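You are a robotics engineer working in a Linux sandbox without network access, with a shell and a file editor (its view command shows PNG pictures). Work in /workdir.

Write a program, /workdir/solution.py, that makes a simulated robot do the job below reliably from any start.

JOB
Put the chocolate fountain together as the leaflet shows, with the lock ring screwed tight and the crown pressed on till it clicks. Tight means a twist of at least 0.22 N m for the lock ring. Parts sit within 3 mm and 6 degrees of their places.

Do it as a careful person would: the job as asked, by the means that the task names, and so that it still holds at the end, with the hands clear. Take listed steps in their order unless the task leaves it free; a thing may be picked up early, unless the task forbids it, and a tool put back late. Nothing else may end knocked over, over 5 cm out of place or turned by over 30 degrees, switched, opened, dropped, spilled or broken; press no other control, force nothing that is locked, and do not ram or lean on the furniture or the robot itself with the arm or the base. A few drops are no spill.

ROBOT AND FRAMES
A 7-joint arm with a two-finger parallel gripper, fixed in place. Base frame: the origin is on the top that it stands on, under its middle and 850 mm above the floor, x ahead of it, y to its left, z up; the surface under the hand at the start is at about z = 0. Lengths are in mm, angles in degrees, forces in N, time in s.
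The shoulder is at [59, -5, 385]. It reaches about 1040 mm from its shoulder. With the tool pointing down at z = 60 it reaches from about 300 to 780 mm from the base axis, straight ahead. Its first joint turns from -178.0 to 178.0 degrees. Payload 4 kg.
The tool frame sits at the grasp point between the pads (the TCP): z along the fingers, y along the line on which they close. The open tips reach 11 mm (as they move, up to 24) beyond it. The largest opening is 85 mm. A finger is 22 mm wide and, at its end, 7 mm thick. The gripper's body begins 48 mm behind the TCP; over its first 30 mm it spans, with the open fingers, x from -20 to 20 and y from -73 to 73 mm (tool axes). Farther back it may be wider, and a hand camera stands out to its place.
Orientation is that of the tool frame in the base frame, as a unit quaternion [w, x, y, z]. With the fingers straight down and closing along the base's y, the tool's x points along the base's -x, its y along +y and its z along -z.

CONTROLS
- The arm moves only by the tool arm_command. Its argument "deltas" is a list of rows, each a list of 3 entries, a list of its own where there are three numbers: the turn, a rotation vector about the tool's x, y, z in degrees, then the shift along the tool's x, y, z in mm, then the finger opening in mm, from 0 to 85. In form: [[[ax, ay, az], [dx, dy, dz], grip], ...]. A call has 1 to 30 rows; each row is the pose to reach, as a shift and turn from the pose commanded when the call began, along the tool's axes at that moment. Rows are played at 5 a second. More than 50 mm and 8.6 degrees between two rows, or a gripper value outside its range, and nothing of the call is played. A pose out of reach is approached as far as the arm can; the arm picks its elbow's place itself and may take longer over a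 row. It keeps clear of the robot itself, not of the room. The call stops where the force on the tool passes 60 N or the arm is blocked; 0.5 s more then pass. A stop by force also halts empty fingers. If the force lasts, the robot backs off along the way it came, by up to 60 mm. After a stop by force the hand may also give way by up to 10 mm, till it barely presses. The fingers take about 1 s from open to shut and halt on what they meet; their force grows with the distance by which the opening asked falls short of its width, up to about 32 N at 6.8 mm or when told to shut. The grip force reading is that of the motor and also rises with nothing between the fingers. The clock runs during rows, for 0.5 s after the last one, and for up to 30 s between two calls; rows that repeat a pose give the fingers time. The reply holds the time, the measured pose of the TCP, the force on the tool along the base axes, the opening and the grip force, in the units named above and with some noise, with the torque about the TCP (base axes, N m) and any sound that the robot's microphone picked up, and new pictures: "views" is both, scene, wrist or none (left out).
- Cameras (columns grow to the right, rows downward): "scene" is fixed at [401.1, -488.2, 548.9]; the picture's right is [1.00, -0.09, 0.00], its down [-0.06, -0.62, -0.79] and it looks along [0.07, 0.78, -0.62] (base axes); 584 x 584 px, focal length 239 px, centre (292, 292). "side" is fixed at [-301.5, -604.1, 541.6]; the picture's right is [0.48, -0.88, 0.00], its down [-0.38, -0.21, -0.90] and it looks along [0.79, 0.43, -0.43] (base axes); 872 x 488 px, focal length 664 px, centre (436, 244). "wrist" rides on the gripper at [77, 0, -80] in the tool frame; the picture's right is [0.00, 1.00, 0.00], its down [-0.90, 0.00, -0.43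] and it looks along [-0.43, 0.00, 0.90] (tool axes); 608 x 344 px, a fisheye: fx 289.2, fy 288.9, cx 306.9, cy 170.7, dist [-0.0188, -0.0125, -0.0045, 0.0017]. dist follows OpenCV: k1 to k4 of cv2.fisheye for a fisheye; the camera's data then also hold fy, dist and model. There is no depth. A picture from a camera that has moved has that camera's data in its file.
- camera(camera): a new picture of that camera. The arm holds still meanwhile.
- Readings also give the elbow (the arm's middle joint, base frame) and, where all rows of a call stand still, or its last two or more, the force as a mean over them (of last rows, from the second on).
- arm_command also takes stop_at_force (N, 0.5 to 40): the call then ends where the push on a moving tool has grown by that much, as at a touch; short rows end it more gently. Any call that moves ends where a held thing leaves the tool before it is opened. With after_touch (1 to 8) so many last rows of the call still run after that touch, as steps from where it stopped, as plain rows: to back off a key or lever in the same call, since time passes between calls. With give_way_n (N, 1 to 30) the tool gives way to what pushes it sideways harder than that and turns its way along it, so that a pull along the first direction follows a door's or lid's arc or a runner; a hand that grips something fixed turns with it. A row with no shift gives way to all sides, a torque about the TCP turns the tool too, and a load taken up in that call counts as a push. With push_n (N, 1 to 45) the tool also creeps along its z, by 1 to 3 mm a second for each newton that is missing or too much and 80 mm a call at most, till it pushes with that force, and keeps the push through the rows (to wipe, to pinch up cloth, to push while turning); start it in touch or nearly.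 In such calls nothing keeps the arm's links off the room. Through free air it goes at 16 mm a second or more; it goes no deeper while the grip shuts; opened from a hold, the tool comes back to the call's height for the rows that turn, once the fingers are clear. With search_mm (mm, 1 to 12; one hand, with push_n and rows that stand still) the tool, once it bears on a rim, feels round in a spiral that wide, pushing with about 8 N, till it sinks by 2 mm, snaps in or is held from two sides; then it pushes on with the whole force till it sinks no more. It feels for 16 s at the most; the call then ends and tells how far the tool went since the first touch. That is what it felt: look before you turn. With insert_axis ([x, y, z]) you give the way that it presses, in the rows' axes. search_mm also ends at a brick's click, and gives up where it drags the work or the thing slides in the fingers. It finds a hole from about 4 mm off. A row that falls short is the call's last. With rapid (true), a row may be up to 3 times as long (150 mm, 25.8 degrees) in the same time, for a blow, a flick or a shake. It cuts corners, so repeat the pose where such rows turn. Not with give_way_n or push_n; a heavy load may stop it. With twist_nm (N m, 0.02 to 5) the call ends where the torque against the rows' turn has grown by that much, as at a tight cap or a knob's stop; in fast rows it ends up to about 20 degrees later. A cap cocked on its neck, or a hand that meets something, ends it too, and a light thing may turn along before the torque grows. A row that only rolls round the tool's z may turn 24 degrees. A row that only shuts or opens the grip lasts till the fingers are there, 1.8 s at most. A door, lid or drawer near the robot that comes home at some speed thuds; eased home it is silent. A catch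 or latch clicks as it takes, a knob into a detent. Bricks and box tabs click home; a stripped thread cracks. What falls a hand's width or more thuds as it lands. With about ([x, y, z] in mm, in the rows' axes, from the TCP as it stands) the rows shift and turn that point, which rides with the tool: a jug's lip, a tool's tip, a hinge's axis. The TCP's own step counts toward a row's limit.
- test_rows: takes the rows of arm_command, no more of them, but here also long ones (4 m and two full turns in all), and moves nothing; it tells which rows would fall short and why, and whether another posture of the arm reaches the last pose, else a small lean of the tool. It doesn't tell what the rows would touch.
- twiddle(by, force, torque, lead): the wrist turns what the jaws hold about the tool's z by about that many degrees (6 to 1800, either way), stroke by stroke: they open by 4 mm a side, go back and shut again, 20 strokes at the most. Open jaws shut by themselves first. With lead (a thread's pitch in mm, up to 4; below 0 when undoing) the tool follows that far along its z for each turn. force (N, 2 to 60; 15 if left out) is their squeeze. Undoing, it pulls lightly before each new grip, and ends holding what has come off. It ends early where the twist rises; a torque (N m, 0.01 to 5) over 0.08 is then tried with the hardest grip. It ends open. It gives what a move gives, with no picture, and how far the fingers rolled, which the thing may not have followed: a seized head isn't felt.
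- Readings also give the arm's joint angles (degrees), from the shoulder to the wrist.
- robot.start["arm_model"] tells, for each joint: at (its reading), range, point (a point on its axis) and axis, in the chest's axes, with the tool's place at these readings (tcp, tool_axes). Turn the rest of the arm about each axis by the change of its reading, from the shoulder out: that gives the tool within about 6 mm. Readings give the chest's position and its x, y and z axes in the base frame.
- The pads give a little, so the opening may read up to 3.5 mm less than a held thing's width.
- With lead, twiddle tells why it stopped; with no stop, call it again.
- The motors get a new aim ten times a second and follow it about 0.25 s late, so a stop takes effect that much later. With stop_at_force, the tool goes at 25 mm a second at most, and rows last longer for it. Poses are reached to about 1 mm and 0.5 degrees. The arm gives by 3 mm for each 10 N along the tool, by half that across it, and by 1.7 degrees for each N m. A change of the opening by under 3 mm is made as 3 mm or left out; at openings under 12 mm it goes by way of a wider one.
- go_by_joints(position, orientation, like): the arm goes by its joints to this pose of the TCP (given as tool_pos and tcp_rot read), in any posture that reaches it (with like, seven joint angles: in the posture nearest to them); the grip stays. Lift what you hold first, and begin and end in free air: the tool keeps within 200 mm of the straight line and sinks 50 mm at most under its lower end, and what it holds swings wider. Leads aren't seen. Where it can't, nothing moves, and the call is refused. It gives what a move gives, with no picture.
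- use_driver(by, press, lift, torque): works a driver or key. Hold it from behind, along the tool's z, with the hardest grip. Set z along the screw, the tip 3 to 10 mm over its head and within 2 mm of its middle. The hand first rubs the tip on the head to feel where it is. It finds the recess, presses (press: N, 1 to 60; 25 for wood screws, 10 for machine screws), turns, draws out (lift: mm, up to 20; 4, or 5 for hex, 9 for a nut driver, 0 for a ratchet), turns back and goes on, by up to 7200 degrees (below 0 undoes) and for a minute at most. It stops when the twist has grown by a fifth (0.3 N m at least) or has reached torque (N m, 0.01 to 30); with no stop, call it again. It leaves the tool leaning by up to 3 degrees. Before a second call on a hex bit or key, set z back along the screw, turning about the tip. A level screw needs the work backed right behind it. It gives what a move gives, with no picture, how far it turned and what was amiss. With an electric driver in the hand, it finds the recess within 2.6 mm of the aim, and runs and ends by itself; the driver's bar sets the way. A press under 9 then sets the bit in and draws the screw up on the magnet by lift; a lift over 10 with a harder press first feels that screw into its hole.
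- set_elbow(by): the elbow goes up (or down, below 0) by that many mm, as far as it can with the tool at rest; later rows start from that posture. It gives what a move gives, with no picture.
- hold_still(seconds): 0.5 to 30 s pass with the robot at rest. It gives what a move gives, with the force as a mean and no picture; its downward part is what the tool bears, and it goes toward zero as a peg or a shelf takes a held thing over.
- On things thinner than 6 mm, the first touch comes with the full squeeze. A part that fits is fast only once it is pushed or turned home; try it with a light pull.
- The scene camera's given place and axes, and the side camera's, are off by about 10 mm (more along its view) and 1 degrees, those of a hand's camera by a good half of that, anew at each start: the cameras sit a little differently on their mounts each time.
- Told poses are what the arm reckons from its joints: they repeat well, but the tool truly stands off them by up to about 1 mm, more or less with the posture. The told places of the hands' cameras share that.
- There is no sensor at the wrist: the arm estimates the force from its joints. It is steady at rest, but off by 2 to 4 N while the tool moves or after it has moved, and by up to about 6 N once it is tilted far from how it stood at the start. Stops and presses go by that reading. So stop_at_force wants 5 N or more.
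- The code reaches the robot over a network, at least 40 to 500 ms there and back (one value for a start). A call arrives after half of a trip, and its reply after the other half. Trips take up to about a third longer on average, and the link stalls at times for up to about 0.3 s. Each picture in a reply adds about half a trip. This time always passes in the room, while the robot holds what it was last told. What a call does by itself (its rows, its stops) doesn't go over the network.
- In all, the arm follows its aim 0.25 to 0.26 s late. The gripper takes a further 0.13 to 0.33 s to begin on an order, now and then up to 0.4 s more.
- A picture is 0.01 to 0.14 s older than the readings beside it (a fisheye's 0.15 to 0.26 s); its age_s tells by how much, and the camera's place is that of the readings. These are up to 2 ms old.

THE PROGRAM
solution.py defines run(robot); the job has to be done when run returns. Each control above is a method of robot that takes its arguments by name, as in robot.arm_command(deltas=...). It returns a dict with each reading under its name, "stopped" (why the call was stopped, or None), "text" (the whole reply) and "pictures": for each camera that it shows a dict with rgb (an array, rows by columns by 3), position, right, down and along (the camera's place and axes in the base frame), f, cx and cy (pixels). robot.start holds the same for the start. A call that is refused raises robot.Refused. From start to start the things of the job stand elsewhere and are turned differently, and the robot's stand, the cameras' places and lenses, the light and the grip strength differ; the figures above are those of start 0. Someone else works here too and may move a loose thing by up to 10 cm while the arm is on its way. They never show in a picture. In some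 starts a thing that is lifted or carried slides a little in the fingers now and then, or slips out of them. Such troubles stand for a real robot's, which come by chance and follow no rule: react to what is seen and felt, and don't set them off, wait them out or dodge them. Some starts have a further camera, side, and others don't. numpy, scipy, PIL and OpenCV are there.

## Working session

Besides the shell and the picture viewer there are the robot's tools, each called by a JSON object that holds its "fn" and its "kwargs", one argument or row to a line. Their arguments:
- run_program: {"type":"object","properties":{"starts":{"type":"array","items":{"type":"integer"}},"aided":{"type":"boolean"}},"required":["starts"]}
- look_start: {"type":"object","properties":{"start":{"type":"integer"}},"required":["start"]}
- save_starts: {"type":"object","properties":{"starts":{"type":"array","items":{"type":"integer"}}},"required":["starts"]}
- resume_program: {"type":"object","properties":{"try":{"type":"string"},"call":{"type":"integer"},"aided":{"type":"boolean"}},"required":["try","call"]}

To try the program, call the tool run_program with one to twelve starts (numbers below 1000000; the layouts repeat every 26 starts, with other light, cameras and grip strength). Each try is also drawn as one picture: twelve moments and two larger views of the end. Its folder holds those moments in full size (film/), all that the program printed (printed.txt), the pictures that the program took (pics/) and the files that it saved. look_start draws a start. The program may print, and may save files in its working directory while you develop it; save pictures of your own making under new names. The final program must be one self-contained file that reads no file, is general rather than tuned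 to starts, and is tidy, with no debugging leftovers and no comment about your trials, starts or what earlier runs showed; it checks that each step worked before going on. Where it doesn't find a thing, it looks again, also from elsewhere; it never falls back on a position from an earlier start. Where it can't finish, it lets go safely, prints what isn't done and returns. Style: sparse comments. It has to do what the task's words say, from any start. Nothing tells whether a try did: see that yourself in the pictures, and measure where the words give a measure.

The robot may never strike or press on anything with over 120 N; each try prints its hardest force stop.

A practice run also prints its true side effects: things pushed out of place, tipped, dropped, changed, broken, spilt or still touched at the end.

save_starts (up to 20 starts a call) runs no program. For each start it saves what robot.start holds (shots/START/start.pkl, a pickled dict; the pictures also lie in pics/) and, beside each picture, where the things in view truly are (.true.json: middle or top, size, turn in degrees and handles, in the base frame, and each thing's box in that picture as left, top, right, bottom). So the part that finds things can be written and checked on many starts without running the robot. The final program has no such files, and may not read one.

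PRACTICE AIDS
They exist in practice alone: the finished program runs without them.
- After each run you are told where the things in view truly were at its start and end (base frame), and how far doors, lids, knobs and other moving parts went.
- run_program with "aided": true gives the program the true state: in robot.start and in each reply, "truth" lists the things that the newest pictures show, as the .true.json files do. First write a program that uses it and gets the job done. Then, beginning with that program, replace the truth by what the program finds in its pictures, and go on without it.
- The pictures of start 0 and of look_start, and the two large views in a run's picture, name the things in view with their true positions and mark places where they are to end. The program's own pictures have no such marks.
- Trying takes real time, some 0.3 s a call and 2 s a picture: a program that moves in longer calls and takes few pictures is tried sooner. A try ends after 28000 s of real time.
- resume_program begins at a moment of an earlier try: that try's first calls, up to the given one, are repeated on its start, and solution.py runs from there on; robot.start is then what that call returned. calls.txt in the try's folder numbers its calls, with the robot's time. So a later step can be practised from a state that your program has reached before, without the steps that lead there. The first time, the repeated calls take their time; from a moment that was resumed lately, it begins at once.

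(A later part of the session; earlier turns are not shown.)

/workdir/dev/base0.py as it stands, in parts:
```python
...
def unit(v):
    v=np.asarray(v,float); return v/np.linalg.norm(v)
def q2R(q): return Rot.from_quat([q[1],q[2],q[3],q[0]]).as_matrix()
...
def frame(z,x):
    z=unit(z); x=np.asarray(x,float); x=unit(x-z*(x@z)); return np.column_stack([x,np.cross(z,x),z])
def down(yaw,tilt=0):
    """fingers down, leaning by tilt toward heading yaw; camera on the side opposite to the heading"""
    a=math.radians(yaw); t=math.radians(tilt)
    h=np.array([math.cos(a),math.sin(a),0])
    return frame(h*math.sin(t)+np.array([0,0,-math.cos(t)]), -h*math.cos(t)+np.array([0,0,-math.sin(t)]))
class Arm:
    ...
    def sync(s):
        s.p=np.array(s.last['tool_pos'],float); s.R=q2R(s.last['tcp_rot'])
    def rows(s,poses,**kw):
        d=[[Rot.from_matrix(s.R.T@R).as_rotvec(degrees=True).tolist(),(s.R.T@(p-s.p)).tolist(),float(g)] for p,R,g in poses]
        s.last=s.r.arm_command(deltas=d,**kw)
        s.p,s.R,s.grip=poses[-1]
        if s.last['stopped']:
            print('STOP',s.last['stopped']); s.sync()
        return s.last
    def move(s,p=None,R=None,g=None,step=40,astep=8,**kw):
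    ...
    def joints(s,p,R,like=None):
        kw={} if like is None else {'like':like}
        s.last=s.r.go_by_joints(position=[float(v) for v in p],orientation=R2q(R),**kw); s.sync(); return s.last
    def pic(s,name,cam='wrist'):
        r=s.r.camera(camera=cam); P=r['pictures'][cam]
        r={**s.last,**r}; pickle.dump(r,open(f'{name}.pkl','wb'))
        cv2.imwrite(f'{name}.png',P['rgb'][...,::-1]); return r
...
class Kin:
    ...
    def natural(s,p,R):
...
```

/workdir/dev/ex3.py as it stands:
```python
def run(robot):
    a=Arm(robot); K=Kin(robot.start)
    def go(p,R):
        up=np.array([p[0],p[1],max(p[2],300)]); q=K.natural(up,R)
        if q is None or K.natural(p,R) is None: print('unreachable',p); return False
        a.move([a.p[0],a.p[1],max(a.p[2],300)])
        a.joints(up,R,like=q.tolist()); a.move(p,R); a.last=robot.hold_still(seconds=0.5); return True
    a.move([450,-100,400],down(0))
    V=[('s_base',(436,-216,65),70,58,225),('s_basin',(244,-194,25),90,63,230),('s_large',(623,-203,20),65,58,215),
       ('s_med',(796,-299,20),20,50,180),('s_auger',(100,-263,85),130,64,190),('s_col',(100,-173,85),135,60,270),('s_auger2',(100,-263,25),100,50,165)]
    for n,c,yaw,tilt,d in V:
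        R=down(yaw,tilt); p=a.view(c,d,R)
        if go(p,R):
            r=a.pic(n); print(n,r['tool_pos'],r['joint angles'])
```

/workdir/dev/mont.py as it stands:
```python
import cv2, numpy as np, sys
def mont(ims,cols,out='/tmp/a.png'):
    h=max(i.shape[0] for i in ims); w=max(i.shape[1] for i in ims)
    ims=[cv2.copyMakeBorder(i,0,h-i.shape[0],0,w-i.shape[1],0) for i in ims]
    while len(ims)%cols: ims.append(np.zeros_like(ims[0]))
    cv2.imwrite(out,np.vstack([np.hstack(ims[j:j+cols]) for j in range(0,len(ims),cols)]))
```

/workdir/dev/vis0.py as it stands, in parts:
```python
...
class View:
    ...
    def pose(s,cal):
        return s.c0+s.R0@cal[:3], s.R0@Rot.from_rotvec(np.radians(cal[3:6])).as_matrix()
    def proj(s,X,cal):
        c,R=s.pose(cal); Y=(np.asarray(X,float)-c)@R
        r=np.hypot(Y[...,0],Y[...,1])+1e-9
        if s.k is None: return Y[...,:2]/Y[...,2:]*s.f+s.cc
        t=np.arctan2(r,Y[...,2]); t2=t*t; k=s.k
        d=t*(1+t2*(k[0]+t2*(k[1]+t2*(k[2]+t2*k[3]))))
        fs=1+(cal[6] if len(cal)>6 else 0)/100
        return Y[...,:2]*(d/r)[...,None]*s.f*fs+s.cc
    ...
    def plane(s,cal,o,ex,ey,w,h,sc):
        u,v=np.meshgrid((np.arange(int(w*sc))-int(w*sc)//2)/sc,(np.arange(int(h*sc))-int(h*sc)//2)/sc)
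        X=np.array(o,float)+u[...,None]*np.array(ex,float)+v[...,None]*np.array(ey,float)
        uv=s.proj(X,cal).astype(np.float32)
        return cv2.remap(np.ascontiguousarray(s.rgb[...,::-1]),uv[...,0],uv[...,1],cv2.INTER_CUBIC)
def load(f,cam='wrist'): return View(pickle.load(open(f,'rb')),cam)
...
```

{"fn": "run_program", "kwargs": {
  "starts": [0],
  "aided": true
}}

```text
start 0: the program ran to its end; ended at 50 s after 26 calls; force stops 0; side effects: none; picture: runs/006_start0/film.png
truly, at the start (base frame, mm): fountain base middle [436.0, -216.0, 48.0], turned -3.0 degrees; fountain basin middle [244.0, -194.0, 18.0], turned 3.0 degrees; fountain auger middle [100.0, -263.0, 78.0], turned 0.0 degrees; fountain column middle [100.0, -173.0, 80.0], turned 0.0 degrees; large fountain tier middle [623.0, -203.0, 18.0], turned 5.0 degrees; medium fountain tier middle [796.0, -299.0, 16.0], turned 49.0 degrees; small fountain tier middle [712.0, 51.0, 14.0], turned 169.0 degrees; lock ring middle [533.0, -74.0, 8.0], turned -160.0 degrees; fountain crown middle [767.0, -184.0, 12.0], turned -83.0 degrees; fountain leaflet middle [392.0, 107.0, 133.0], turned 0.0 degrees
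truly, at the end (base frame, mm): fountain base middle [436.0, -216.0, 48.0], turned -3.0 degrees; fountain basin middle [244.0, -194.0, 18.0], turned 3.0 degrees; fountain auger middle [100.0, -263.0, 78.0], turned 0.0 degrees; fountain column middle [100.0, -173.0, 80.0], turned 0.0 degrees; large fountain tier middle [623.0, -203.0, 18.0], turned 5.0 degrees; medium fountain tier middle [796.0, -299.0, 16.0], turned 49.0 degrees; small fountain tier middle [712.0, 51.0, 14.0], turned 169.0 degrees; lock ring middle [533.0, -74.0, 8.0], turned -160.0 degrees; fountain crown middle [767.0, -184.0, 12.0], turned -83.0 degrees; yellow sugar rose middle [6.0, -273.0, 30.0], turned 0.0 degrees; cake pillar middle [27.0, -213.0, 70.0], turned 0.0 degrees; cake pillar middle [-25.0, -213.0, 70.0], turned 0.0 degrees; yellow sugar rose middle [-55.0, -273.0, 30.0], turned 0.0 degrees; star topper middle [-86.0, -212.0, 54.0], turned 0.0 degrees; pink sugar rose middle [-114.0, -273.0, 30.0], turned 0.0 degrees; cake pillar middle [-145.0, -213.0, 70.0], turned 0.0 degrees
s_base [396.0, -323.7, 113.5] [-80.2, 78.3, -32.2, 61.6, -9.1, 85.6, -45.7]
unreachable [ 244.         -317.71501502   63.45700403]
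s_large [578.9, -299.3, 67.4] [-62.5, 89.4, -34.2, 40.0, -15.4, 82.6, -56.7]
s_med [736.8, -321.3, 72.0] [-45.7, 73.3, -8.5, 66.4, -70.2, 38.6, -58.1]
unreachable [ 154.22743661 -327.6257424   120.91731389]
s_col [213.4, -287.7, 133.3] [-53.5, 69.0, 1.5, 72.8, 7.4, 97.6, 6.7]
s_auger2 [107.9, -311.3, 74.4] [-79.8, 67.9, 1.8, 81.1, -0.6, 81.0, 1.2]
```

```bash
cd /workdir/dev && cat >> vis0.py <<'EOF'
def profile(v,cal,c,rmax,z0,z1,sc,grid=10,gamma=0.7):
    d=np.array([c[0],c[1],0])-v.pose(cal)[0]; d[2]=0; d=unit(d); ex=np.array([d[1],-d[0],0])
    im=v.plane(cal,[c[0],c[1],(z0+z1)/2],ex,[0,0,-1],2*rmax,z1-z0,sc)
    im=(255*(im/255.)**gamma).astype(np.uint8); h,w=im.shape[:2]
    for z in range(int(np.ceil(z0/grid))*grid,int(z1),grid):
        y=int(h//2-(z-(z0+z1)/2)*sc); cv2.putText(im,str(z),(0,y+4),0,0.4,(0,255,255))
        for r in range(-int(rmax//grid)*grid,int(rmax),grid): cv2.circle(im,(int(w//2+r*sc),y),1,(0,0,255) if r else (0,255,0),-1)
    for r in range(-int(rmax//grid)*grid,int(rmax),grid): cv2.putText(im,str(abs(r)),(int(w//2+r*sc)-8,12),0,0.4,(0,255,255))
    return im
EOF
cat > /tmp/t.py <<'EOF'
exec(open('/workdir/dev/vis0.py').read())
cal=np.array([ 2.29,0.03,-3.64,-0.39,0.11,-0.3])
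D='/workdir/runs/006_start0/'
A=[profile(load(D+'s_base.pkl'),cal,(435.5,-215.5),90,-5,105,4.5),profile(load(D+'s_auger2.pkl'),cal,(244,-194),100,-15,50,4.5),profile(load(D+'s_large.pkl'),cal,(622.5,-203),70,-10,45,6),profile(load(D+'s_col.pkl'),cal,(244,-194),100,-15,50,4.5)]
B=[profile(load(D+'s_col.pkl'),cal,(100,-173),35,0,165,5),profile(load(D+'s_col.pkl'),cal,(100,-263),25,0,165,5),profile(load(D+'s_auger2.pkl'),cal,(100,-263),25,0,165,5)]
mont([A[0]],1,'/tmp/a1.png'); 
W=max(a.shape[1] for a in A)
L=np.vstack([cv2.copyMakeBorder(a,0,0,0,W-a.shape[1],0) for a in (A[0],A[1],A[2])]); Rr=np.hstack(B)
Rr=np.vstack([Rr,cv2.resize(profile(load(D+'s_med.pkl'),cal,(796,-299),70,-10,40,6),(Rr.shape[1],300))])
H=max(L.shape[0],Rr.shape[0])
cv2.imwrite('/tmp/a.png',np.hstack([cv2.copyMakeBorder(a,0,H-a.shape[0],0,0,0) for a in (L,Rr)]))
EOF
python3 /tmp/t.py
```

```text
(no output)
```

View /tmp/a.png

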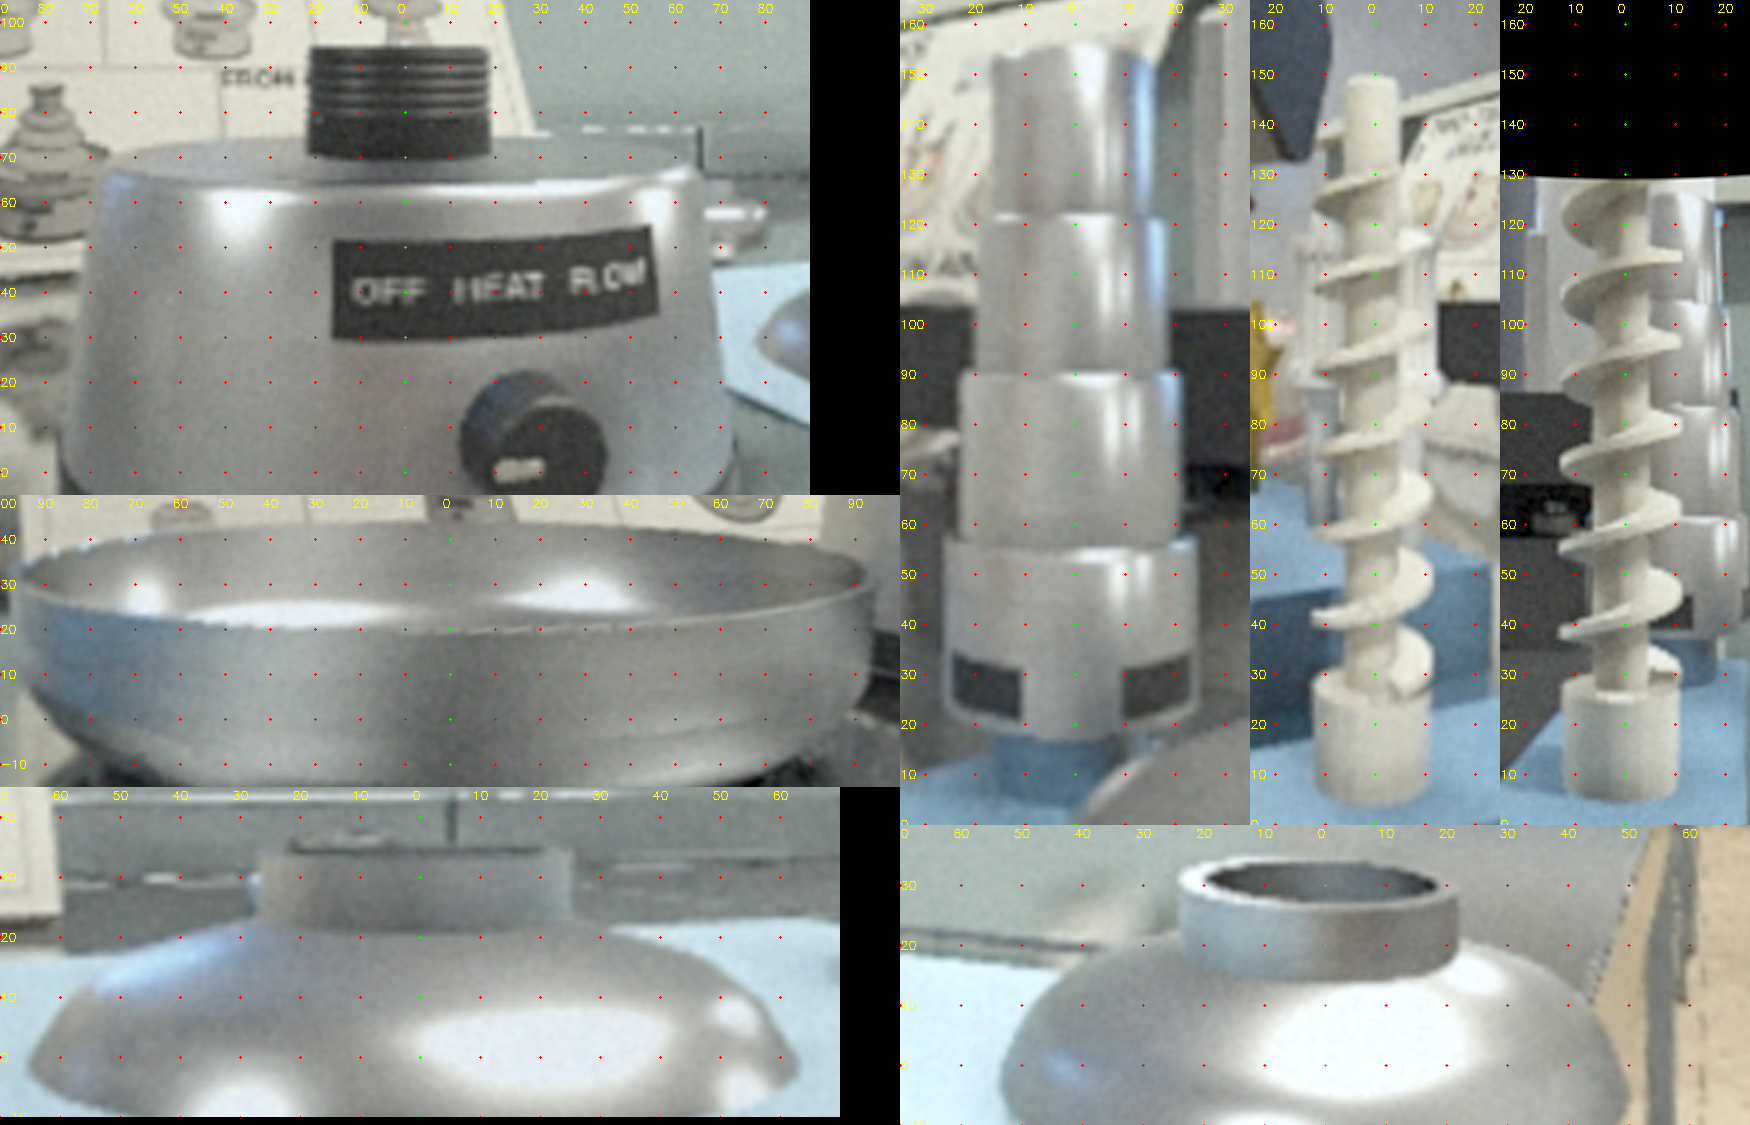

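```bash
cd /workdir/dev && cat > /tmp/t.py <<'EOF'
exec(open('/workdir/dev/vis0.py').read())
L=[]
for i in range(26):
    s=pickle.load(open(f'/workdir/shots/{i}/start.pkl','rb'))
    for cam in ('scene','side'):
        v=View(s,cam); p=np.array(s['tool_pos']); R=q2R(s['tcp_rot']); d=p-R[:,2]*100-v.c0; uv=v.proj(p-R[:,2]*150,np.zeros(6))
        if 20<uv[0]<v.rgb.shape[1]-20 and 20<uv[1]<v.rgb.shape[0]-20: L.append((round(v.f[0]/np.linalg.norm(d),2),i,cam,(R.T@unit(d)).round(2),v,p,R))
L.sort(key=lambda t:-t[0])
Y=[l for l in L if abs(l[3][1])>0.85][:3]; X=[l for l in L if abs(l[3][0])>0.8][:1]
ims=[]
for l in Y+X:
    print(l[:4]); v,p,R=l[4:]; ex=R[:,0] if abs(l[3][1])>0.85 else R[:,1]
    im=v.plane(np.zeros(6),p-R[:,2]*100,ex,R[:,2],240,280,2); im=(255*(im/255.)**0.55).astype(np.uint8)
    for z in range(-220,40,20):
        cv2.putText(im,str(z),(0,280+(z+100)*2),0,0.4,(0,255,255))
        for x in range(-100,101,20): cv2.circle(im,(240+2*x,280+(z+100)*2),1,(0,0,255) if x else (0,255,0),-1)
    ims.append(im)
mont(ims,4)
EOF
python3 /tmp/t.py
```

```text
(np.float64(0.67), 21, 'scene', array([0.33, 0.87, 0.36]))
(np.float64(0.6), 14, 'scene', array([-0.3 ,  0.87,  0.39]))
(np.float64(0.55), 4, 'scene', array([-0.15,  0.96,  0.23]))
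(np.float64(0.56), 8, 'side', array([0.83, 0.55, 0.13]))
```

View /tmp/a.png

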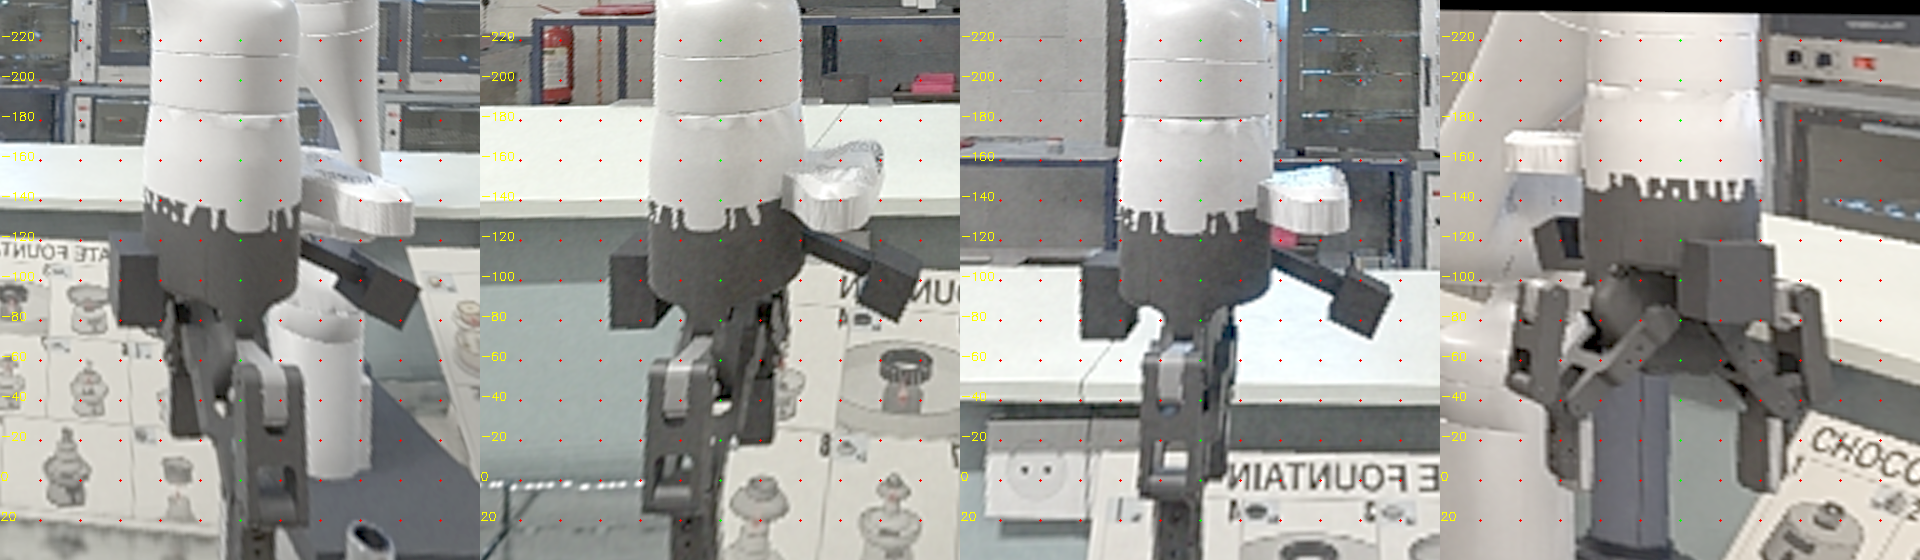

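```bash
cd /workdir/dev && cat >> base0.py <<'EOF'

def brief(r,tag=''):
    extra=[l for l in r['text'].split('\n') if l.split(':')[0] not in ('time','tool_pos','tcp_rot','contact_force','torque','finger_gap','grip_force','joint angles','elbow','chest position','chest axes')]
    print(tag,'t',r['time'],'p',r['tool_pos'],'F',r['contact_force'],'T',r['torque'],'gap',r['finger_gap'],r['grip_force'],r['stopped'] or '',' | '.join(extra)[:330])
def truth(robot,name):
    for cam in ('side','scene','wrist'):
        for t in robot.camera(camera=cam).get('truth',[]):
            if name in t['name']: print('   ',t['name'],t['centre'],'yaw',t['yaw'],'tilt',t['tilt'],t['foot_top_z']); return t
EOF
cat > ex4.py <<'EOF'
def run(robot):
    a=Arm(robot); K=Kin(robot.start)
    a.move([450,-100,400],down(0))
    R=down(180); c=np.array([244,-194.,0]); B=np.array([435.6,-215.6,0])
    off=np.array([0,-88.5,0])
    p=c+off+[0,0,120]
    a.joints(p+[0,0,150],R,like=K.natural(p+[0,0,150],R).tolist())
    brief(a.move(p,R,30)); a.pic('b0')
    brief(a.move(c+off+[0,0,20+24],R,30,step=20)); a.pic('b1')
    brief(a.move(g=0),'shut'); a.pic('b2'); truth(robot,'basin')
    brief(a.move(c+off+[0,0,160],step=15),'lift'); a.pic('b3'); truth(robot,'basin'); a.pic('b3s','side')
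    brief(a.move(B+off+[0,0,160],step=25),'over'); a.pic('b4'); truth(robot,'basin'); a.pic('b4s','side')
    brief(robot.hold_still(seconds=1))
EOF
cat base0.py ex4.py > ../solution.py
```

```text
(no output)
```

{"fn": "run_program", "kwargs": {
  "starts": [0],
  "aided": true
}}

```text
start 0: the program ran to its end; ended at 21 s after 18 calls; force stops 0; side effects: cf basin is still touched; picture: runs/007_start0/film.png
truly, at the start (base frame, mm): fountain base middle [436.0, -216.0, 48.0], turned -3.0 degrees; fountain basin middle [244.0, -194.0, 18.0], turned 3.0 degrees; fountain auger middle [100.0, -263.0, 78.0], turned 0.0 degrees; fountain column middle [100.0, -173.0, 80.0], turned 0.0 degrees; large fountain tier middle [623.0, -203.0, 18.0], turned 5.0 degrees; medium fountain tier middle [796.0, -299.0, 16.0], turned 49.0 degrees; small fountain tier middle [712.0, 51.0, 14.0], turned 169.0 degrees; lock ring middle [533.0, -74.0, 8.0], turned -160.0 degrees; fountain crown middle [767.0, -184.0, 12.0], turned -83.0 degrees; fountain leaflet middle [392.0, 107.0, 133.0], turned 0.0 degrees
truly, at the end (base frame, mm): fountain base middle [436.0, -216.0, 48.0], turned -3.0 degrees; fountain basin middle [433.0, -218.0, 123.0], turned 4.0 degrees; fountain auger middle [100.0, -263.0, 78.0], turned 0.0 degrees; fountain column middle [100.0, -173.0, 80.0], turned 0.0 degrees; large fountain tier middle [623.0, -203.0, 18.0], turned 5.0 degrees; medium fountain tier middle [796.0, -299.0, 16.0], turned 49.0 degrees; small fountain tier middle [712.0, 51.0, 14.0], turned 169.0 degrees; lock ring middle [533.0, -74.0, 8.0], turned -160.0 degrees; fountain crown middle [767.0, -184.0, 12.0], turned -83.0 degrees; fountain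 leaflet middle [392.0, 107.0, 133.0], turned 0.0 degrees; cake pillar middle [27.0, -213.0, 70.0], turned 0.0 degrees; yellow sugar rose middle [6.0, -273.0, 30.0], turned 0.0 degrees
 t 10.7 p [244.8, -281.9, 119.9] F [-0.1, -0.4, 0.4] T [0.11, -0.29, 0.06] gap 30.0 0.0  joints allow a turn about the tool's z of: [310.0, -190.0]
 t 12.3 p [244.6, -282.0, 43.7] F [0.8, 0.9, 1.6] T [0.07, -0.02, 0.1] gap 30.0 0.1  joints allow a turn about the tool's z of: [310.0, -190.0]
shut t 14.1 p [245.0, -281.4, 44.5] F [1.3, -0.3, 2.9] T [0.5, 0.05, -0.01] gap 6.5 31.7  mean force: [0.94, 0.61, 2.01] | joints allow a turn about the tool's z of: [310.0, -190.0]
    fountain basin [243.0, -194.0, 18.0] yaw 3.0 tilt 0 [0.0, 37.0]
lift t 16.6 p [244.4, -282.0, 160.2] F [-0.3, -0.1, -3.0] T [-0.02, -0.23, -0.11] gap 5.3 30.0  joints allow a turn about the tool's z of: [300.0, -190.0]
    fountain basin [242.0, -197.0, 121.0] yaw 4.0 tilt 9 [89.0, 154.0]
over t 19.3 p [435.9, -302.9, 160.3] F [-0.8, 0.1, -2.2] T [-0.05, -0.27, -0.01] gap 5.3 29.9  joints allow a turn about the tool's z of: [270.0, -190.0]
    fountain basin [434.0, -218.0, 123.0] yaw 4.0 tilt 8 [91.0, 155.0]
 t 21.4 p [435.6, -303.0, 160.7] F [-0.7, 0.3, -2.1] T [-0.12, -0.27, -0.03] gap 5.3 29.9  mean force: [-0.82, 0.19, -2.06]
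```

```bash
cd /workdir/runs/007_start0; python3 -c "
import sys; sys.path.insert(0,'/workdir/dev')
from mont import *
N='b0 b1 b2 b3 b4'.split()
ims=[cv2.imread(f'{n}.png') for n in N]+[cv2.resize(cv2.imread('b3s.png')[120:370,180:620],(608,344))]
mont(ims,3)
"
```

```text
(no output)
```

View /tmp/a.png

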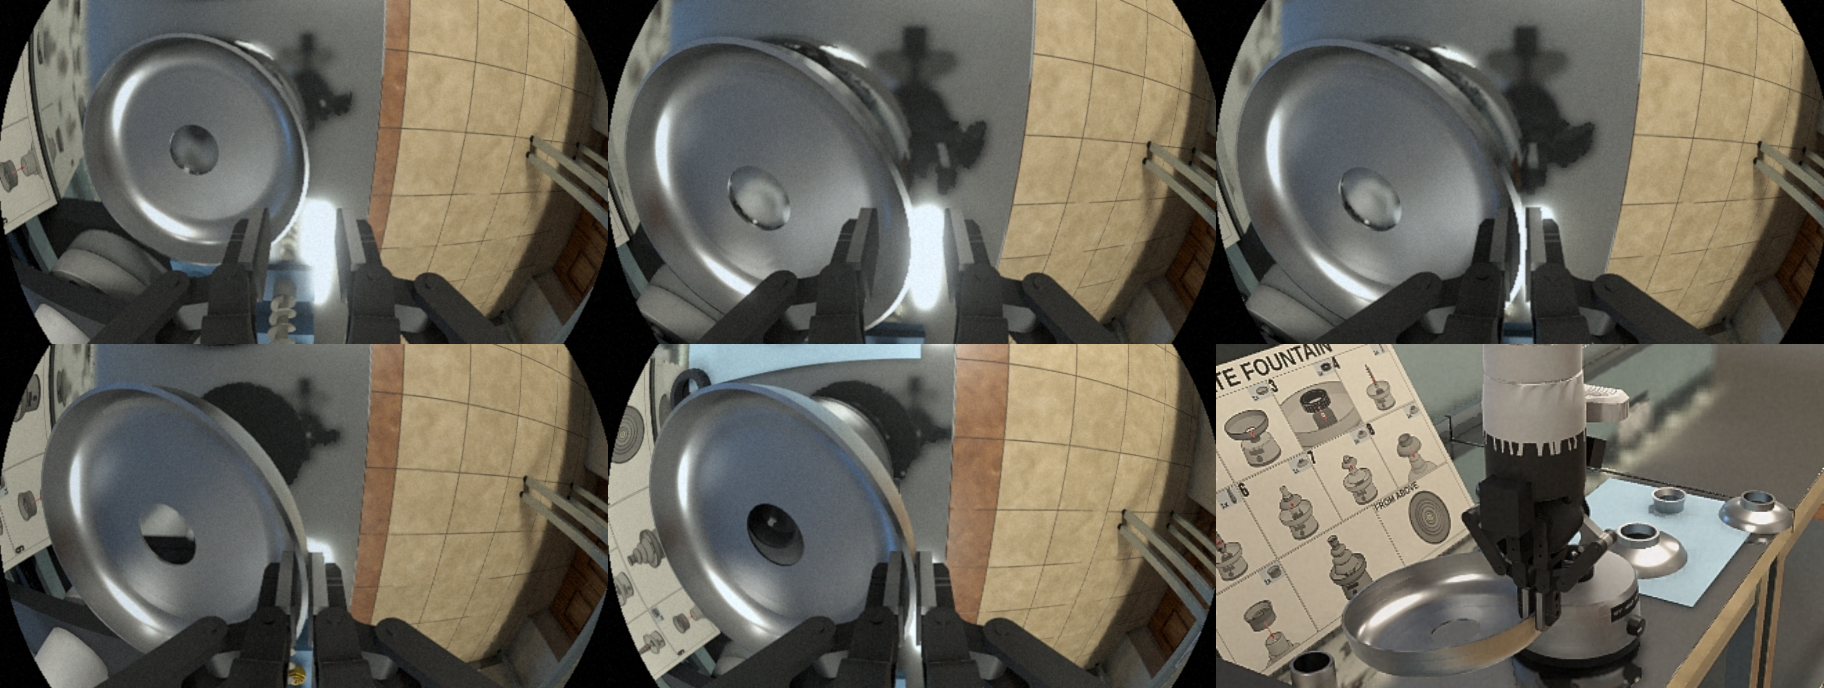

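```bash
cd /workdir/dev && cat > ex4.py <<'EOF'
Z=np.array([0,0,1.])
def tip(w): return 24.2-57*(1-math.sqrt(1-((w/2-5)/57)**2))
def run(robot):
    a=Arm(robot); K=Kin(robot.start)
    def goto(p,R,g):
        a.sync()
        for _ in range(2): a.move(p,R,g); a.sync()
    a.move([450,-100,400],down(0))
    c=np.array([244.1,-194.,0]); B=np.array([435.6,-215.6,0])
    u=np.array([0,-1.,0]); t=math.radians(8.5)
    R=frame(-Z*math.cos(t)-u*math.sin(t),[1,0,0])
    off=u*86.8+Z*19-R[:,2]*24
    p=c+off-R[:,2]*60
    a.joints(p+[0,0,150],R,like=K.natural(p+[0,0,150],R).tolist())
    goto(p,R,30); goto(c+off,R,30)
    brief(a.move(g=0),'shut'); a.pic('b2')
    brief(a.move(c+off+[0,0,120],step=15),'lift'); a.pic('b3'); truth(robot,'basin')
    goto(B+off+[0,0,120],R,0); goto(B+off+[0,0,102],R,0); a.pic('b4'); truth(robot,'basin')
    brief(a.move(B+off+[0,0,66],step=3,stop_at_force=6),'down');  truth(robot,'basin')
    if a.last['tool_pos'][2]>off[2]+76:
        a.last=robot.arm_command(deltas=[[[0,0,0],[0,0,0],0]]*3,push_n=8,search_mm=4,insert_axis=(R.T@-Z).tolist()); a.sync(); brief(a.last,'search'); truth(robot,'basin')
    a.pic('b5')
    brief(a.move(g=30),'open'); truth(robot,'basin')
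    a.move(a.p-R[:,2]*100)
    R=down(180); c=np.array([532.5,-74.8,0]); off=Z*(3.5+tip(58))
    goto(c+Z*180,R,72); a.pic('r0'); goto(c+Z*70,R,72); a.pic('r1'); goto(c+off,R,72); a.pic('r2')
    brief(a.move(g=0),'shut'); a.pic('r3')
    a.move(c+Z*170); a.pic('r4'); truth(robot,'ring')
    goto(B+Z*170,R,0); a.pic('r5'); goto(B+off+Z*101,R,0); a.pic('r6')
    brief(a.move(B+off+Z*80,step=2,stop_at_force=6),'down'); truth(robot,'ring'); a.pic('r7')
EOF
cat base0.py ex4.py > ../solution.py
```

```text
(no output)
```

{"fn": "run_program", "kwargs": {
  "starts": [0],
  "aided": true
}}

```text
start 0: the program ran to its end; ended at 49 s after 48 calls; force stops 0; side effects: cf ring is still touched; picture: runs/008_start0/film.png
truly, at the start (base frame, mm): fountain base middle [436.0, -216.0, 48.0], turned -3.0 degrees; fountain basin middle [244.0, -194.0, 18.0], turned 3.0 degrees; fountain auger middle [100.0, -263.0, 78.0], turned 0.0 degrees; fountain column middle [100.0, -173.0, 80.0], turned 0.0 degrees; large fountain tier middle [623.0, -203.0, 18.0], turned 5.0 degrees; medium fountain tier middle [796.0, -299.0, 16.0], turned 49.0 degrees; small fountain tier middle [712.0, 51.0, 14.0], turned 169.0 degrees; lock ring middle [533.0, -74.0, 8.0], turned -160.0 degrees; fountain crown middle [767.0, -184.0, 12.0], turned -83.0 degrees; fountain leaflet middle [392.0, 107.0, 133.0], turned 0.0 degrees
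truly, at the end (base frame, mm): fountain base middle [436.0, -216.0, 48.0], turned -3.0 degrees; fountain basin middle [436.0, -212.0, 88.0], turned 4.0 degrees; fountain auger middle [100.0, -263.0, 78.0], turned 0.0 degrees; fountain column middle [100.0, -173.0, 80.0], turned 0.0 degrees; large fountain tier middle [623.0, -203.0, 18.0], turned 5.0 degrees; medium fountain tier middle [796.0, -299.0, 16.0], turned 49.0 degrees; small fountain tier middle [712.0, 51.0, 14.0], turned 169.0 degrees; lock ring middle [435.0, -216.0, 102.0], turned -160.0 degrees; fountain crown middle [767.0, -184.0, 12.0], turned -83.0 degrees; fountain leaflet middle [392.0, 107.0, 133.0], turned 0.0 degrees; cake pillar middle [27.0, -213.0, 70.0], turned 0.0 degrees; yellow sugar rose middle [6.0, -273.0, 30.0], turned 0.0 degrees
aw 4.0 tilt 1 [118.0, 156.0]
    fountain basin [433.0, -217.0, 119.0] yaw 4.0 tilt 0 [101.0, 137.0]
STOP stopped in row 6: the force on the tool changed by as much as was asked; the commanded pose now lies on the row's line, as far along as the tool got
down t 23.2 p [435.7, -306.3, 134.0] F [0.8, 2.0, 0.0] T [-0.06, -0.25, 0.11] gap 5.3 30.0 stopped in row 6: the force on the tool changed by as much as was asked; the commanded pose now lies on the row's line, as far along as the tool got joints allow a turn about the tool's z of: [270.0, -180.0] | stopped in row 6: the force on the tool changed by as much as was asked; the commanded pose now lies on the row's line, as far along as the tool got
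    fountain basin [433.0, -216.0, 112.0] yaw 4.0 tilt 2 [89.0, 134.0]
search t 28.1 p [437.3, -304.6, 110.8] F [-0.3, 1.2, -0.2] T [0.03, -0.24, -0.06] gap 4.8 30.2 stopped in row 3: it sank and bears again, or is held from two sides; the commanded pose is now the measured one mean force: [-0.07, -0.17, 4.11] | joints allow a turn about the tool's z of: [260.0, -180.0] | the tool went since the first touch: [1.3, 2.2, -21.2] | stopped in row 3: it sank and bears again, or is held from two sides; the commanded pose is now the measured one
    fountain basin [436.0, -214.0, 93.0] yaw 3.0 tilt 4 [67.0, 118.0]
open t 29.6 p [437.4, -304.7, 110.7] F [0.5, 0.5, 2.2] T [0.07, -0.09, -0.11] gap 30.0 0.1  mean force: [0.1, 0.73, 1.89] | joints allow a turn about the tool's z of: [260.0, -180.0]
    fountain basin [436.0, -212.0, 88.0] yaw 4.0 tilt 0 [70.0, 106.0]
shut t 40.1 p [533.1, -74.8, 22.5] F [-0.7, 0.3, 0.8] T [0.0, -0.28, -0.06] gap 57.1 31.4  mean force: [-0.68, 0.24, 0.77] | joints allow a turn about the tool's z of: [240.0, -220.0]
    lock ring [532.0, -75.0, 156.0] yaw -160.0 tilt 3 [147.0, 165.0]
STOP stopped in row 7: the force on the tool changed by as much as was asked; the commanded pose now lies on the row's line, as far along as the tool got
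down t 48.6 p [435.5, -216.3, 115.9] F [-1.2, 0.0, 1.7] T [0.15, -0.47, 0.03] gap 57.1 31.6 stopped in row 7: the force on the tool changed by as much as was asked; the commanded pose now lies on the row's line, as far along as the tool got joints allow a turn about the tool's z of: [260.0, -200.0] | stopped in row 7: the force on the tool changed by as much as was asked; the commanded pose now lies on the row's line, as far along as the tool got
    lock ring [436.0, -216.0, 102.0] yaw -160.0 tilt 2 [93.0, 110.0]
```

```bash
cd /workdir/runs/008_start0; tail -8 calls.txt | cut -c1-150; python3 -c "
import sys; sys.path.insert(0,'/workdir/dev')
from mont import *
N='b4 b5 r2 r4 r5 r7'.split()
ims=[cv2.imread(f'{n}.png') for n in N]
mont(ims,3)
"
```

```text
41 44.5 s arm_command
42 44.6 s camera
43 45.6 s arm_command
44 46.4 s arm_command
45 46.5 s camera
46 48.6 s arm_command
47 48.7 s camera
48 48.8 s camera
```

View /tmp/a.png

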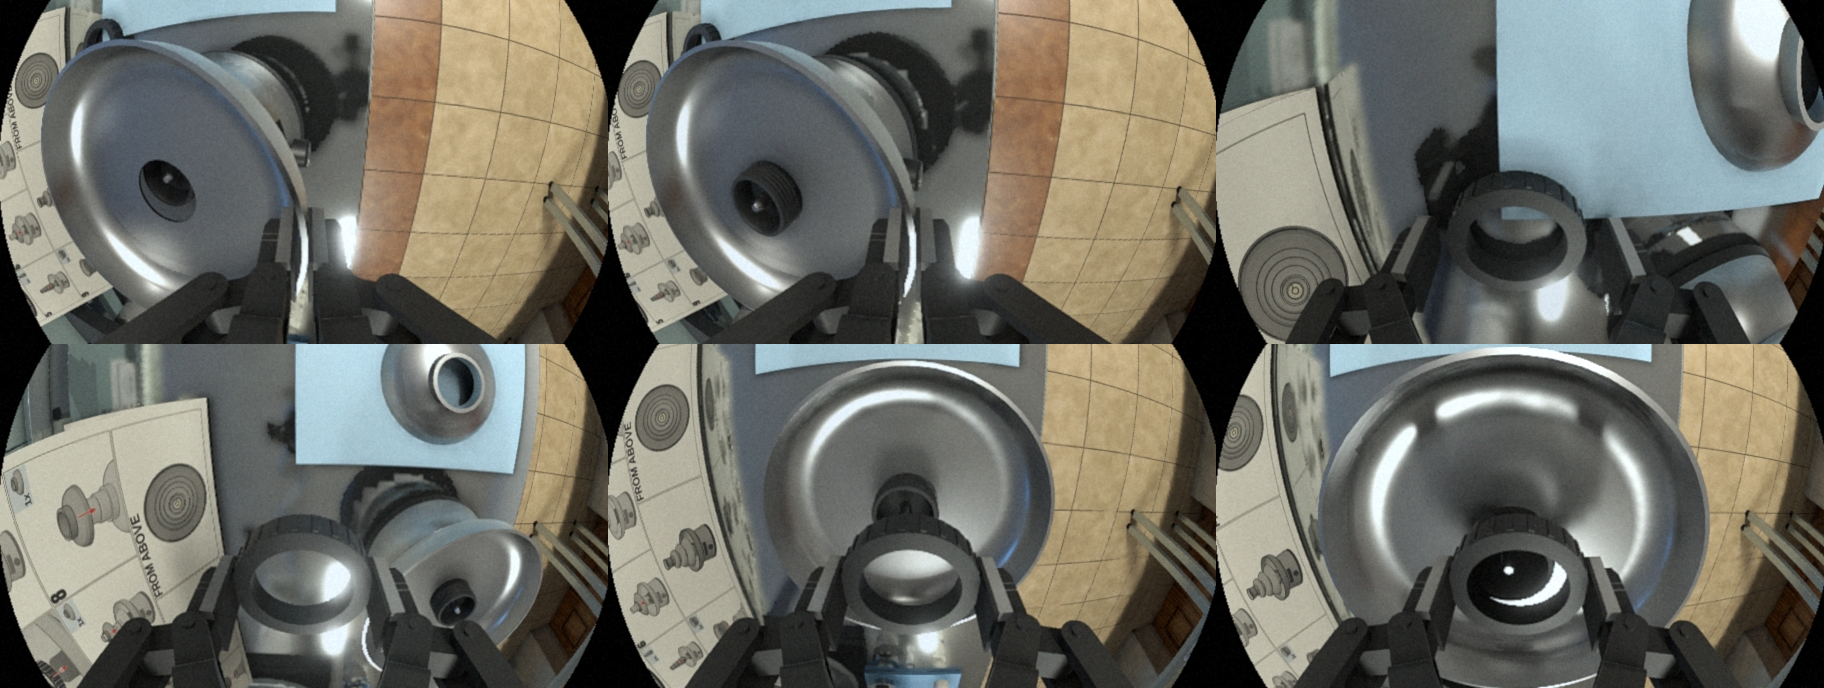

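```bash
cd /workdir/dev && cat >> base0.py <<'EOF'
Z=np.array([0,0,1.])
def tip(w): return 24.2-57*(1-math.sqrt(1-((w/2-5)/57)**2))
def _goto(a,p,R=None,g=None):
    a.sync()
    for _ in range(2): a.move(p,R,g); a.sync()
    return a.last
Arm.goto=_goto
EOF
sed -i "s/print('STOP',s.last\['stopped'\]); s.sync()/s.sync()/; s/r\['stopped'\] or '',' | '.join(extra)\[:330\]/' | '.join(e for e in extra if 'joints allow' not in e)[:260]/" base0.py
cat > ex5.py <<'EOF'
def run(robot):
    a=Arm(robot); a.grip=0
    B=np.array([435.8,-212,0]); R=down(180); off=Z*(3.5+tip(58))
    a.goto(B+off+Z*97,R,0)
    brief(a.move(B+off+Z*80,step=2,stop_at_force=6),'down'); truth(robot,'ring'); a.pic('r7')
    for k in range(5):
        a.last=robot.twiddle(by=360,force=15,torque=0.3,lead=3); a.sync(); brief(a.last,'tw'); print(a.last['text'][-250:]); truth(robot,'ring')
    truth(robot,'base'); a.pic('r8')
EOF
cat base0.py ex5.py > ../solution.py
```

```text
(no output)
```

{"fn": "resume_program", "kwargs": {
  "try": "008_start0",
  "call": 44,
  "aided": true
}}

```text
start 0: the program ran to its end; ended at 164 s after 17 calls; force stops 0; side effects: none; picture: runs/009_start0/film.png
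truly, at the start (base frame, mm): fountain base middle [436.0, -216.0, 48.0], turned -3.0 degrees; fountain basin middle [244.0, -194.0, 18.0], turned 3.0 degrees; fountain auger middle [100.0, -263.0, 78.0], turned 0.0 degrees; fountain column middle [100.0, -173.0, 80.0], turned 0.0 degrees; large fountain tier middle [623.0, -203.0, 18.0], turned 5.0 degrees; medium fountain tier middle [796.0, -299.0, 16.0], turned 49.0 degrees; small fountain tier middle [712.0, 51.0, 14.0], turned 169.0 degrees; lock ring middle [533.0, -74.0, 8.0], turned -160.0 degrees; fountain crown middle [767.0, -184.0, 12.0], turned -83.0 degrees; fountain leaflet middle [392.0, 107.0, 133.0], turned 0.0 degrees
truly, at the end (base frame, mm): fountain base middle [437.0, -215.0, 48.0], turned -8.0 degrees; fountain basin middle [438.0, -211.0, 88.0], turned -1.0 degrees; fountain auger middle [100.0, -263.0, 78.0], turned 0.0 degrees; fountain column middle [100.0, -173.0, 80.0], turned 0.0 degrees; large fountain tier middle [623.0, -203.0, 18.0], turned 5.0 degrees; medium fountain tier middle [796.0, -299.0, 16.0], turned 49.0 degrees; small fountain tier middle [712.0, 51.0, 14.0], turned 169.0 degrees; lock ring middle [438.0, -211.0, 80.0], turned -172.0 degrees; fountain crown middle [767.0, -184.0, 12.0], turned -83.0 degrees; fountain leaflet middle [392.0, 107.0, 133.0], turned 0.0 degrees; cake pillar middle [27.0, -213.0, 70.0], turned 0.0 degrees; yellow sugar rose middle [6.0, -273.0, 30.0], turned 0.0 degrees
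-0.07] gap 70.8 0.0 mean force: [-0.55, 0.2, 0.23] | fingers rolled: 360.0 | strokes: 3
ger_gap: 70.8
grip_force: 0.0
joint angles: [-0.9, 50.4, 43.6, 111.3, -54.1, 41.0, -101.7]
elbow: [387.0, -12.0, 650.0]
chest position: [0.0, 0.0, 384.8]
chest axes: [[1.0, 0.0, 0.0], [0.0, 1.0, 0.0], [0.0, 0.0, 1.0]]
fingers rolled: 360.0
strokes: 3
    lock ring [436.0, -212.0, 86.0] yaw -161.0 tilt 0 [79.0, 93.0]
tw t 106.2 p [435.9, -211.8, 98.7] F [-0.3, -0.5, 0.5] T [0.1, -0.35, -0.02] gap 70.3 0.0 mean force: [-0.27, -0.25, 0.56] | fingers rolled: 360.0 | strokes: 3
ger_gap: 70.3
grip_force: 0.0
joint angles: [-1.1, 50.3, 42.6, 111.4, -53.1, 39.7, -102.9]
elbow: [386.1, -13.1, 651.2]
chest position: [0.0, 0.0, 384.8]
chest axes: [[1.0, 0.0, 0.0], [0.0, 1.0, 0.0], [0.0, 0.0, 1.0]]
fingers rolled: 360.0
strokes: 3
    lock ring [436.0, -212.0, 83.0] yaw -163.0 tilt 0 [76.0, 90.0]
tw t 139.4 p [435.8, -211.7, 96.0] F [-0.6, 0.1, 0.2] T [0.14, -0.41, 0.13] gap 70.3 0.0 mean force: [-0.51, -0.25, 0.22] | fingers rolled: 360.0 | strokes: 3
ger_gap: 70.3
grip_force: 0.0
joint angles: [-0.8, 50.5, 42.3, 111.5, -53.2, 38.9, -103.0]
elbow: [386.9, -12.2, 649.0]
chest position: [0.0, 0.0, 384.8]
chest axes: [[1.0, 0.0, 0.0], [0.0, 1.0, 0.0], [0.0, 0.0, 1.0]]
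fingers rolled: 360.0
strokes: 3
    lock ring [436.0, -212.0, 80.0] yaw -163.0 tilt 0 [73.0, 87.0]
tw t 151.8 p [436.0, -211.6, 95.2] F [-0.3, 0.0, 0.9] T [0.08, -0.36, -0.04] gap 70.3 0.0 mean force: [-0.19, 0.29, 0.71] | fingers rolled: 2.0 | strokes: 2 | stopped: the twist at the wrist rose to the torque asked for
.8, 111.1, -54.7, 40.8, -106.8]
elbow: [389.0, -17.1, 646.0]
chest position: [0.0, 0.0, 384.8]
chest axes: [[1.0, 0.0, 0.0], [0.0, 1.0, 0.0], [0.0, 0.0, 1.0]]
fingers rolled: 2.0
strokes: 2
stopped: the twist at the wrist rose to the torque asked for
    lock ring [437.0, -212.0, 80.0] yaw -171.0 tilt 0 [73.0, 87.0]
tw t 164.0 p [436.8, -211.0, 94.1] F [0.1, 0.4, 0.5] T [0.02, -0.2, 0.12] gap 70.3 0.0 mean force: [0.2, 0.53, 0.38] | fingers rolled: 0.0 | strokes: 2 | stopped: the twist at the wrist rose to the torque asked for
.4, 111.0, -55.0, 41.0, -106.9]
elbow: [389.1, -19.7, 646.1]
chest position: [0.0, 0.0, 384.8]
chest axes: [[1.0, 0.0, 0.0], [0.0, 1.0, 0.0], [0.0, 0.0, 1.0]]
fingers rolled: 0.0
strokes: 2
stopped: the twist at the wrist rose to the torque asked for
    lock ring [438.0, -211.0, 80.0] yaw -172.0 tilt 0 [73.0, 87.0]
    fountain base [437.0, -215.0, 48.0] yaw -8.0 tilt 0 [0.0, 95.0]
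```

```bash
cd /workdir/runs/009_start0; head -3 printed.txt | cut -c1-250; cat calls.txt | tail -18
```

```text
down t 50.4 p [436.4, -211.9, 103.6] F [-1.0, 1.4, 4.7] T [0.22, -0.32, -0.07] gap 56.9 30.7 
    lock ring [436.0, -212.0, 89.0] yaw -160.0 tilt 0 [82.0, 96.0]
tw t 73.5 p [435.9, -211.8, 100.7] F [-0.5, 0.1, 0.3] T [0.04, -0.3, -0.07] gap 70.8 0.0 mean force: [-0.55, 0.2, 0.23] | fingers rolled: 360.0 | strokes: 3
44 46.4 s arm_command
45 47.2 s arm_command
46 48.0 s arm_command
47 50.4 s arm_command
48 50.5 s camera
49 50.7 s camera
50 73.5 s twiddle
51 73.6 s camera
52 106.2 s twiddle
53 106.2 s camera
54 139.4 s twiddle
55 139.6 s camera
56 151.8 s twiddle
57 151.9 s camera
58 164.0 s twiddle
59 164.1 s camera
60 164.2 s camera
61 164.4 s camera
```

```bash
cd /workdir/dev && cat > ex5.py <<'EOF'
def run(robot):
    a=Arm(robot); a.grip=70
    R=a.R.copy(); p=a.p.copy()
    a.move(g=0)
    def st(tag):
        r=robot.hold_still(seconds=0.5); T={t['name']:t for t in robot.camera(camera='side')['truth']}
        print(tag, round(Rot.from_matrix(R.T@q2R(r['tcp_rot'])).as_rotvec(degrees=True)[2],1),'Tz',r['torque'][2],'F',r['contact_force'],'ring',T['lock ring']['yaw'],'base',T['fountain base']['yaw'],T['fountain base']['centre'][:2],'basin',T['fountain basin']['yaw'])
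    st(0)
    for k in [-3,-6,-9,-6,-3,0,2,4,6,8,10,12,14,16,20,24]:
        a.move(p,R@Rot.from_euler('z',k,degrees=True).as_matrix()); st(k)
    a.move(g=70); st('open')
EOF
cat base0.py ex5.py > ../solution.py
```

```text
(no output)
```

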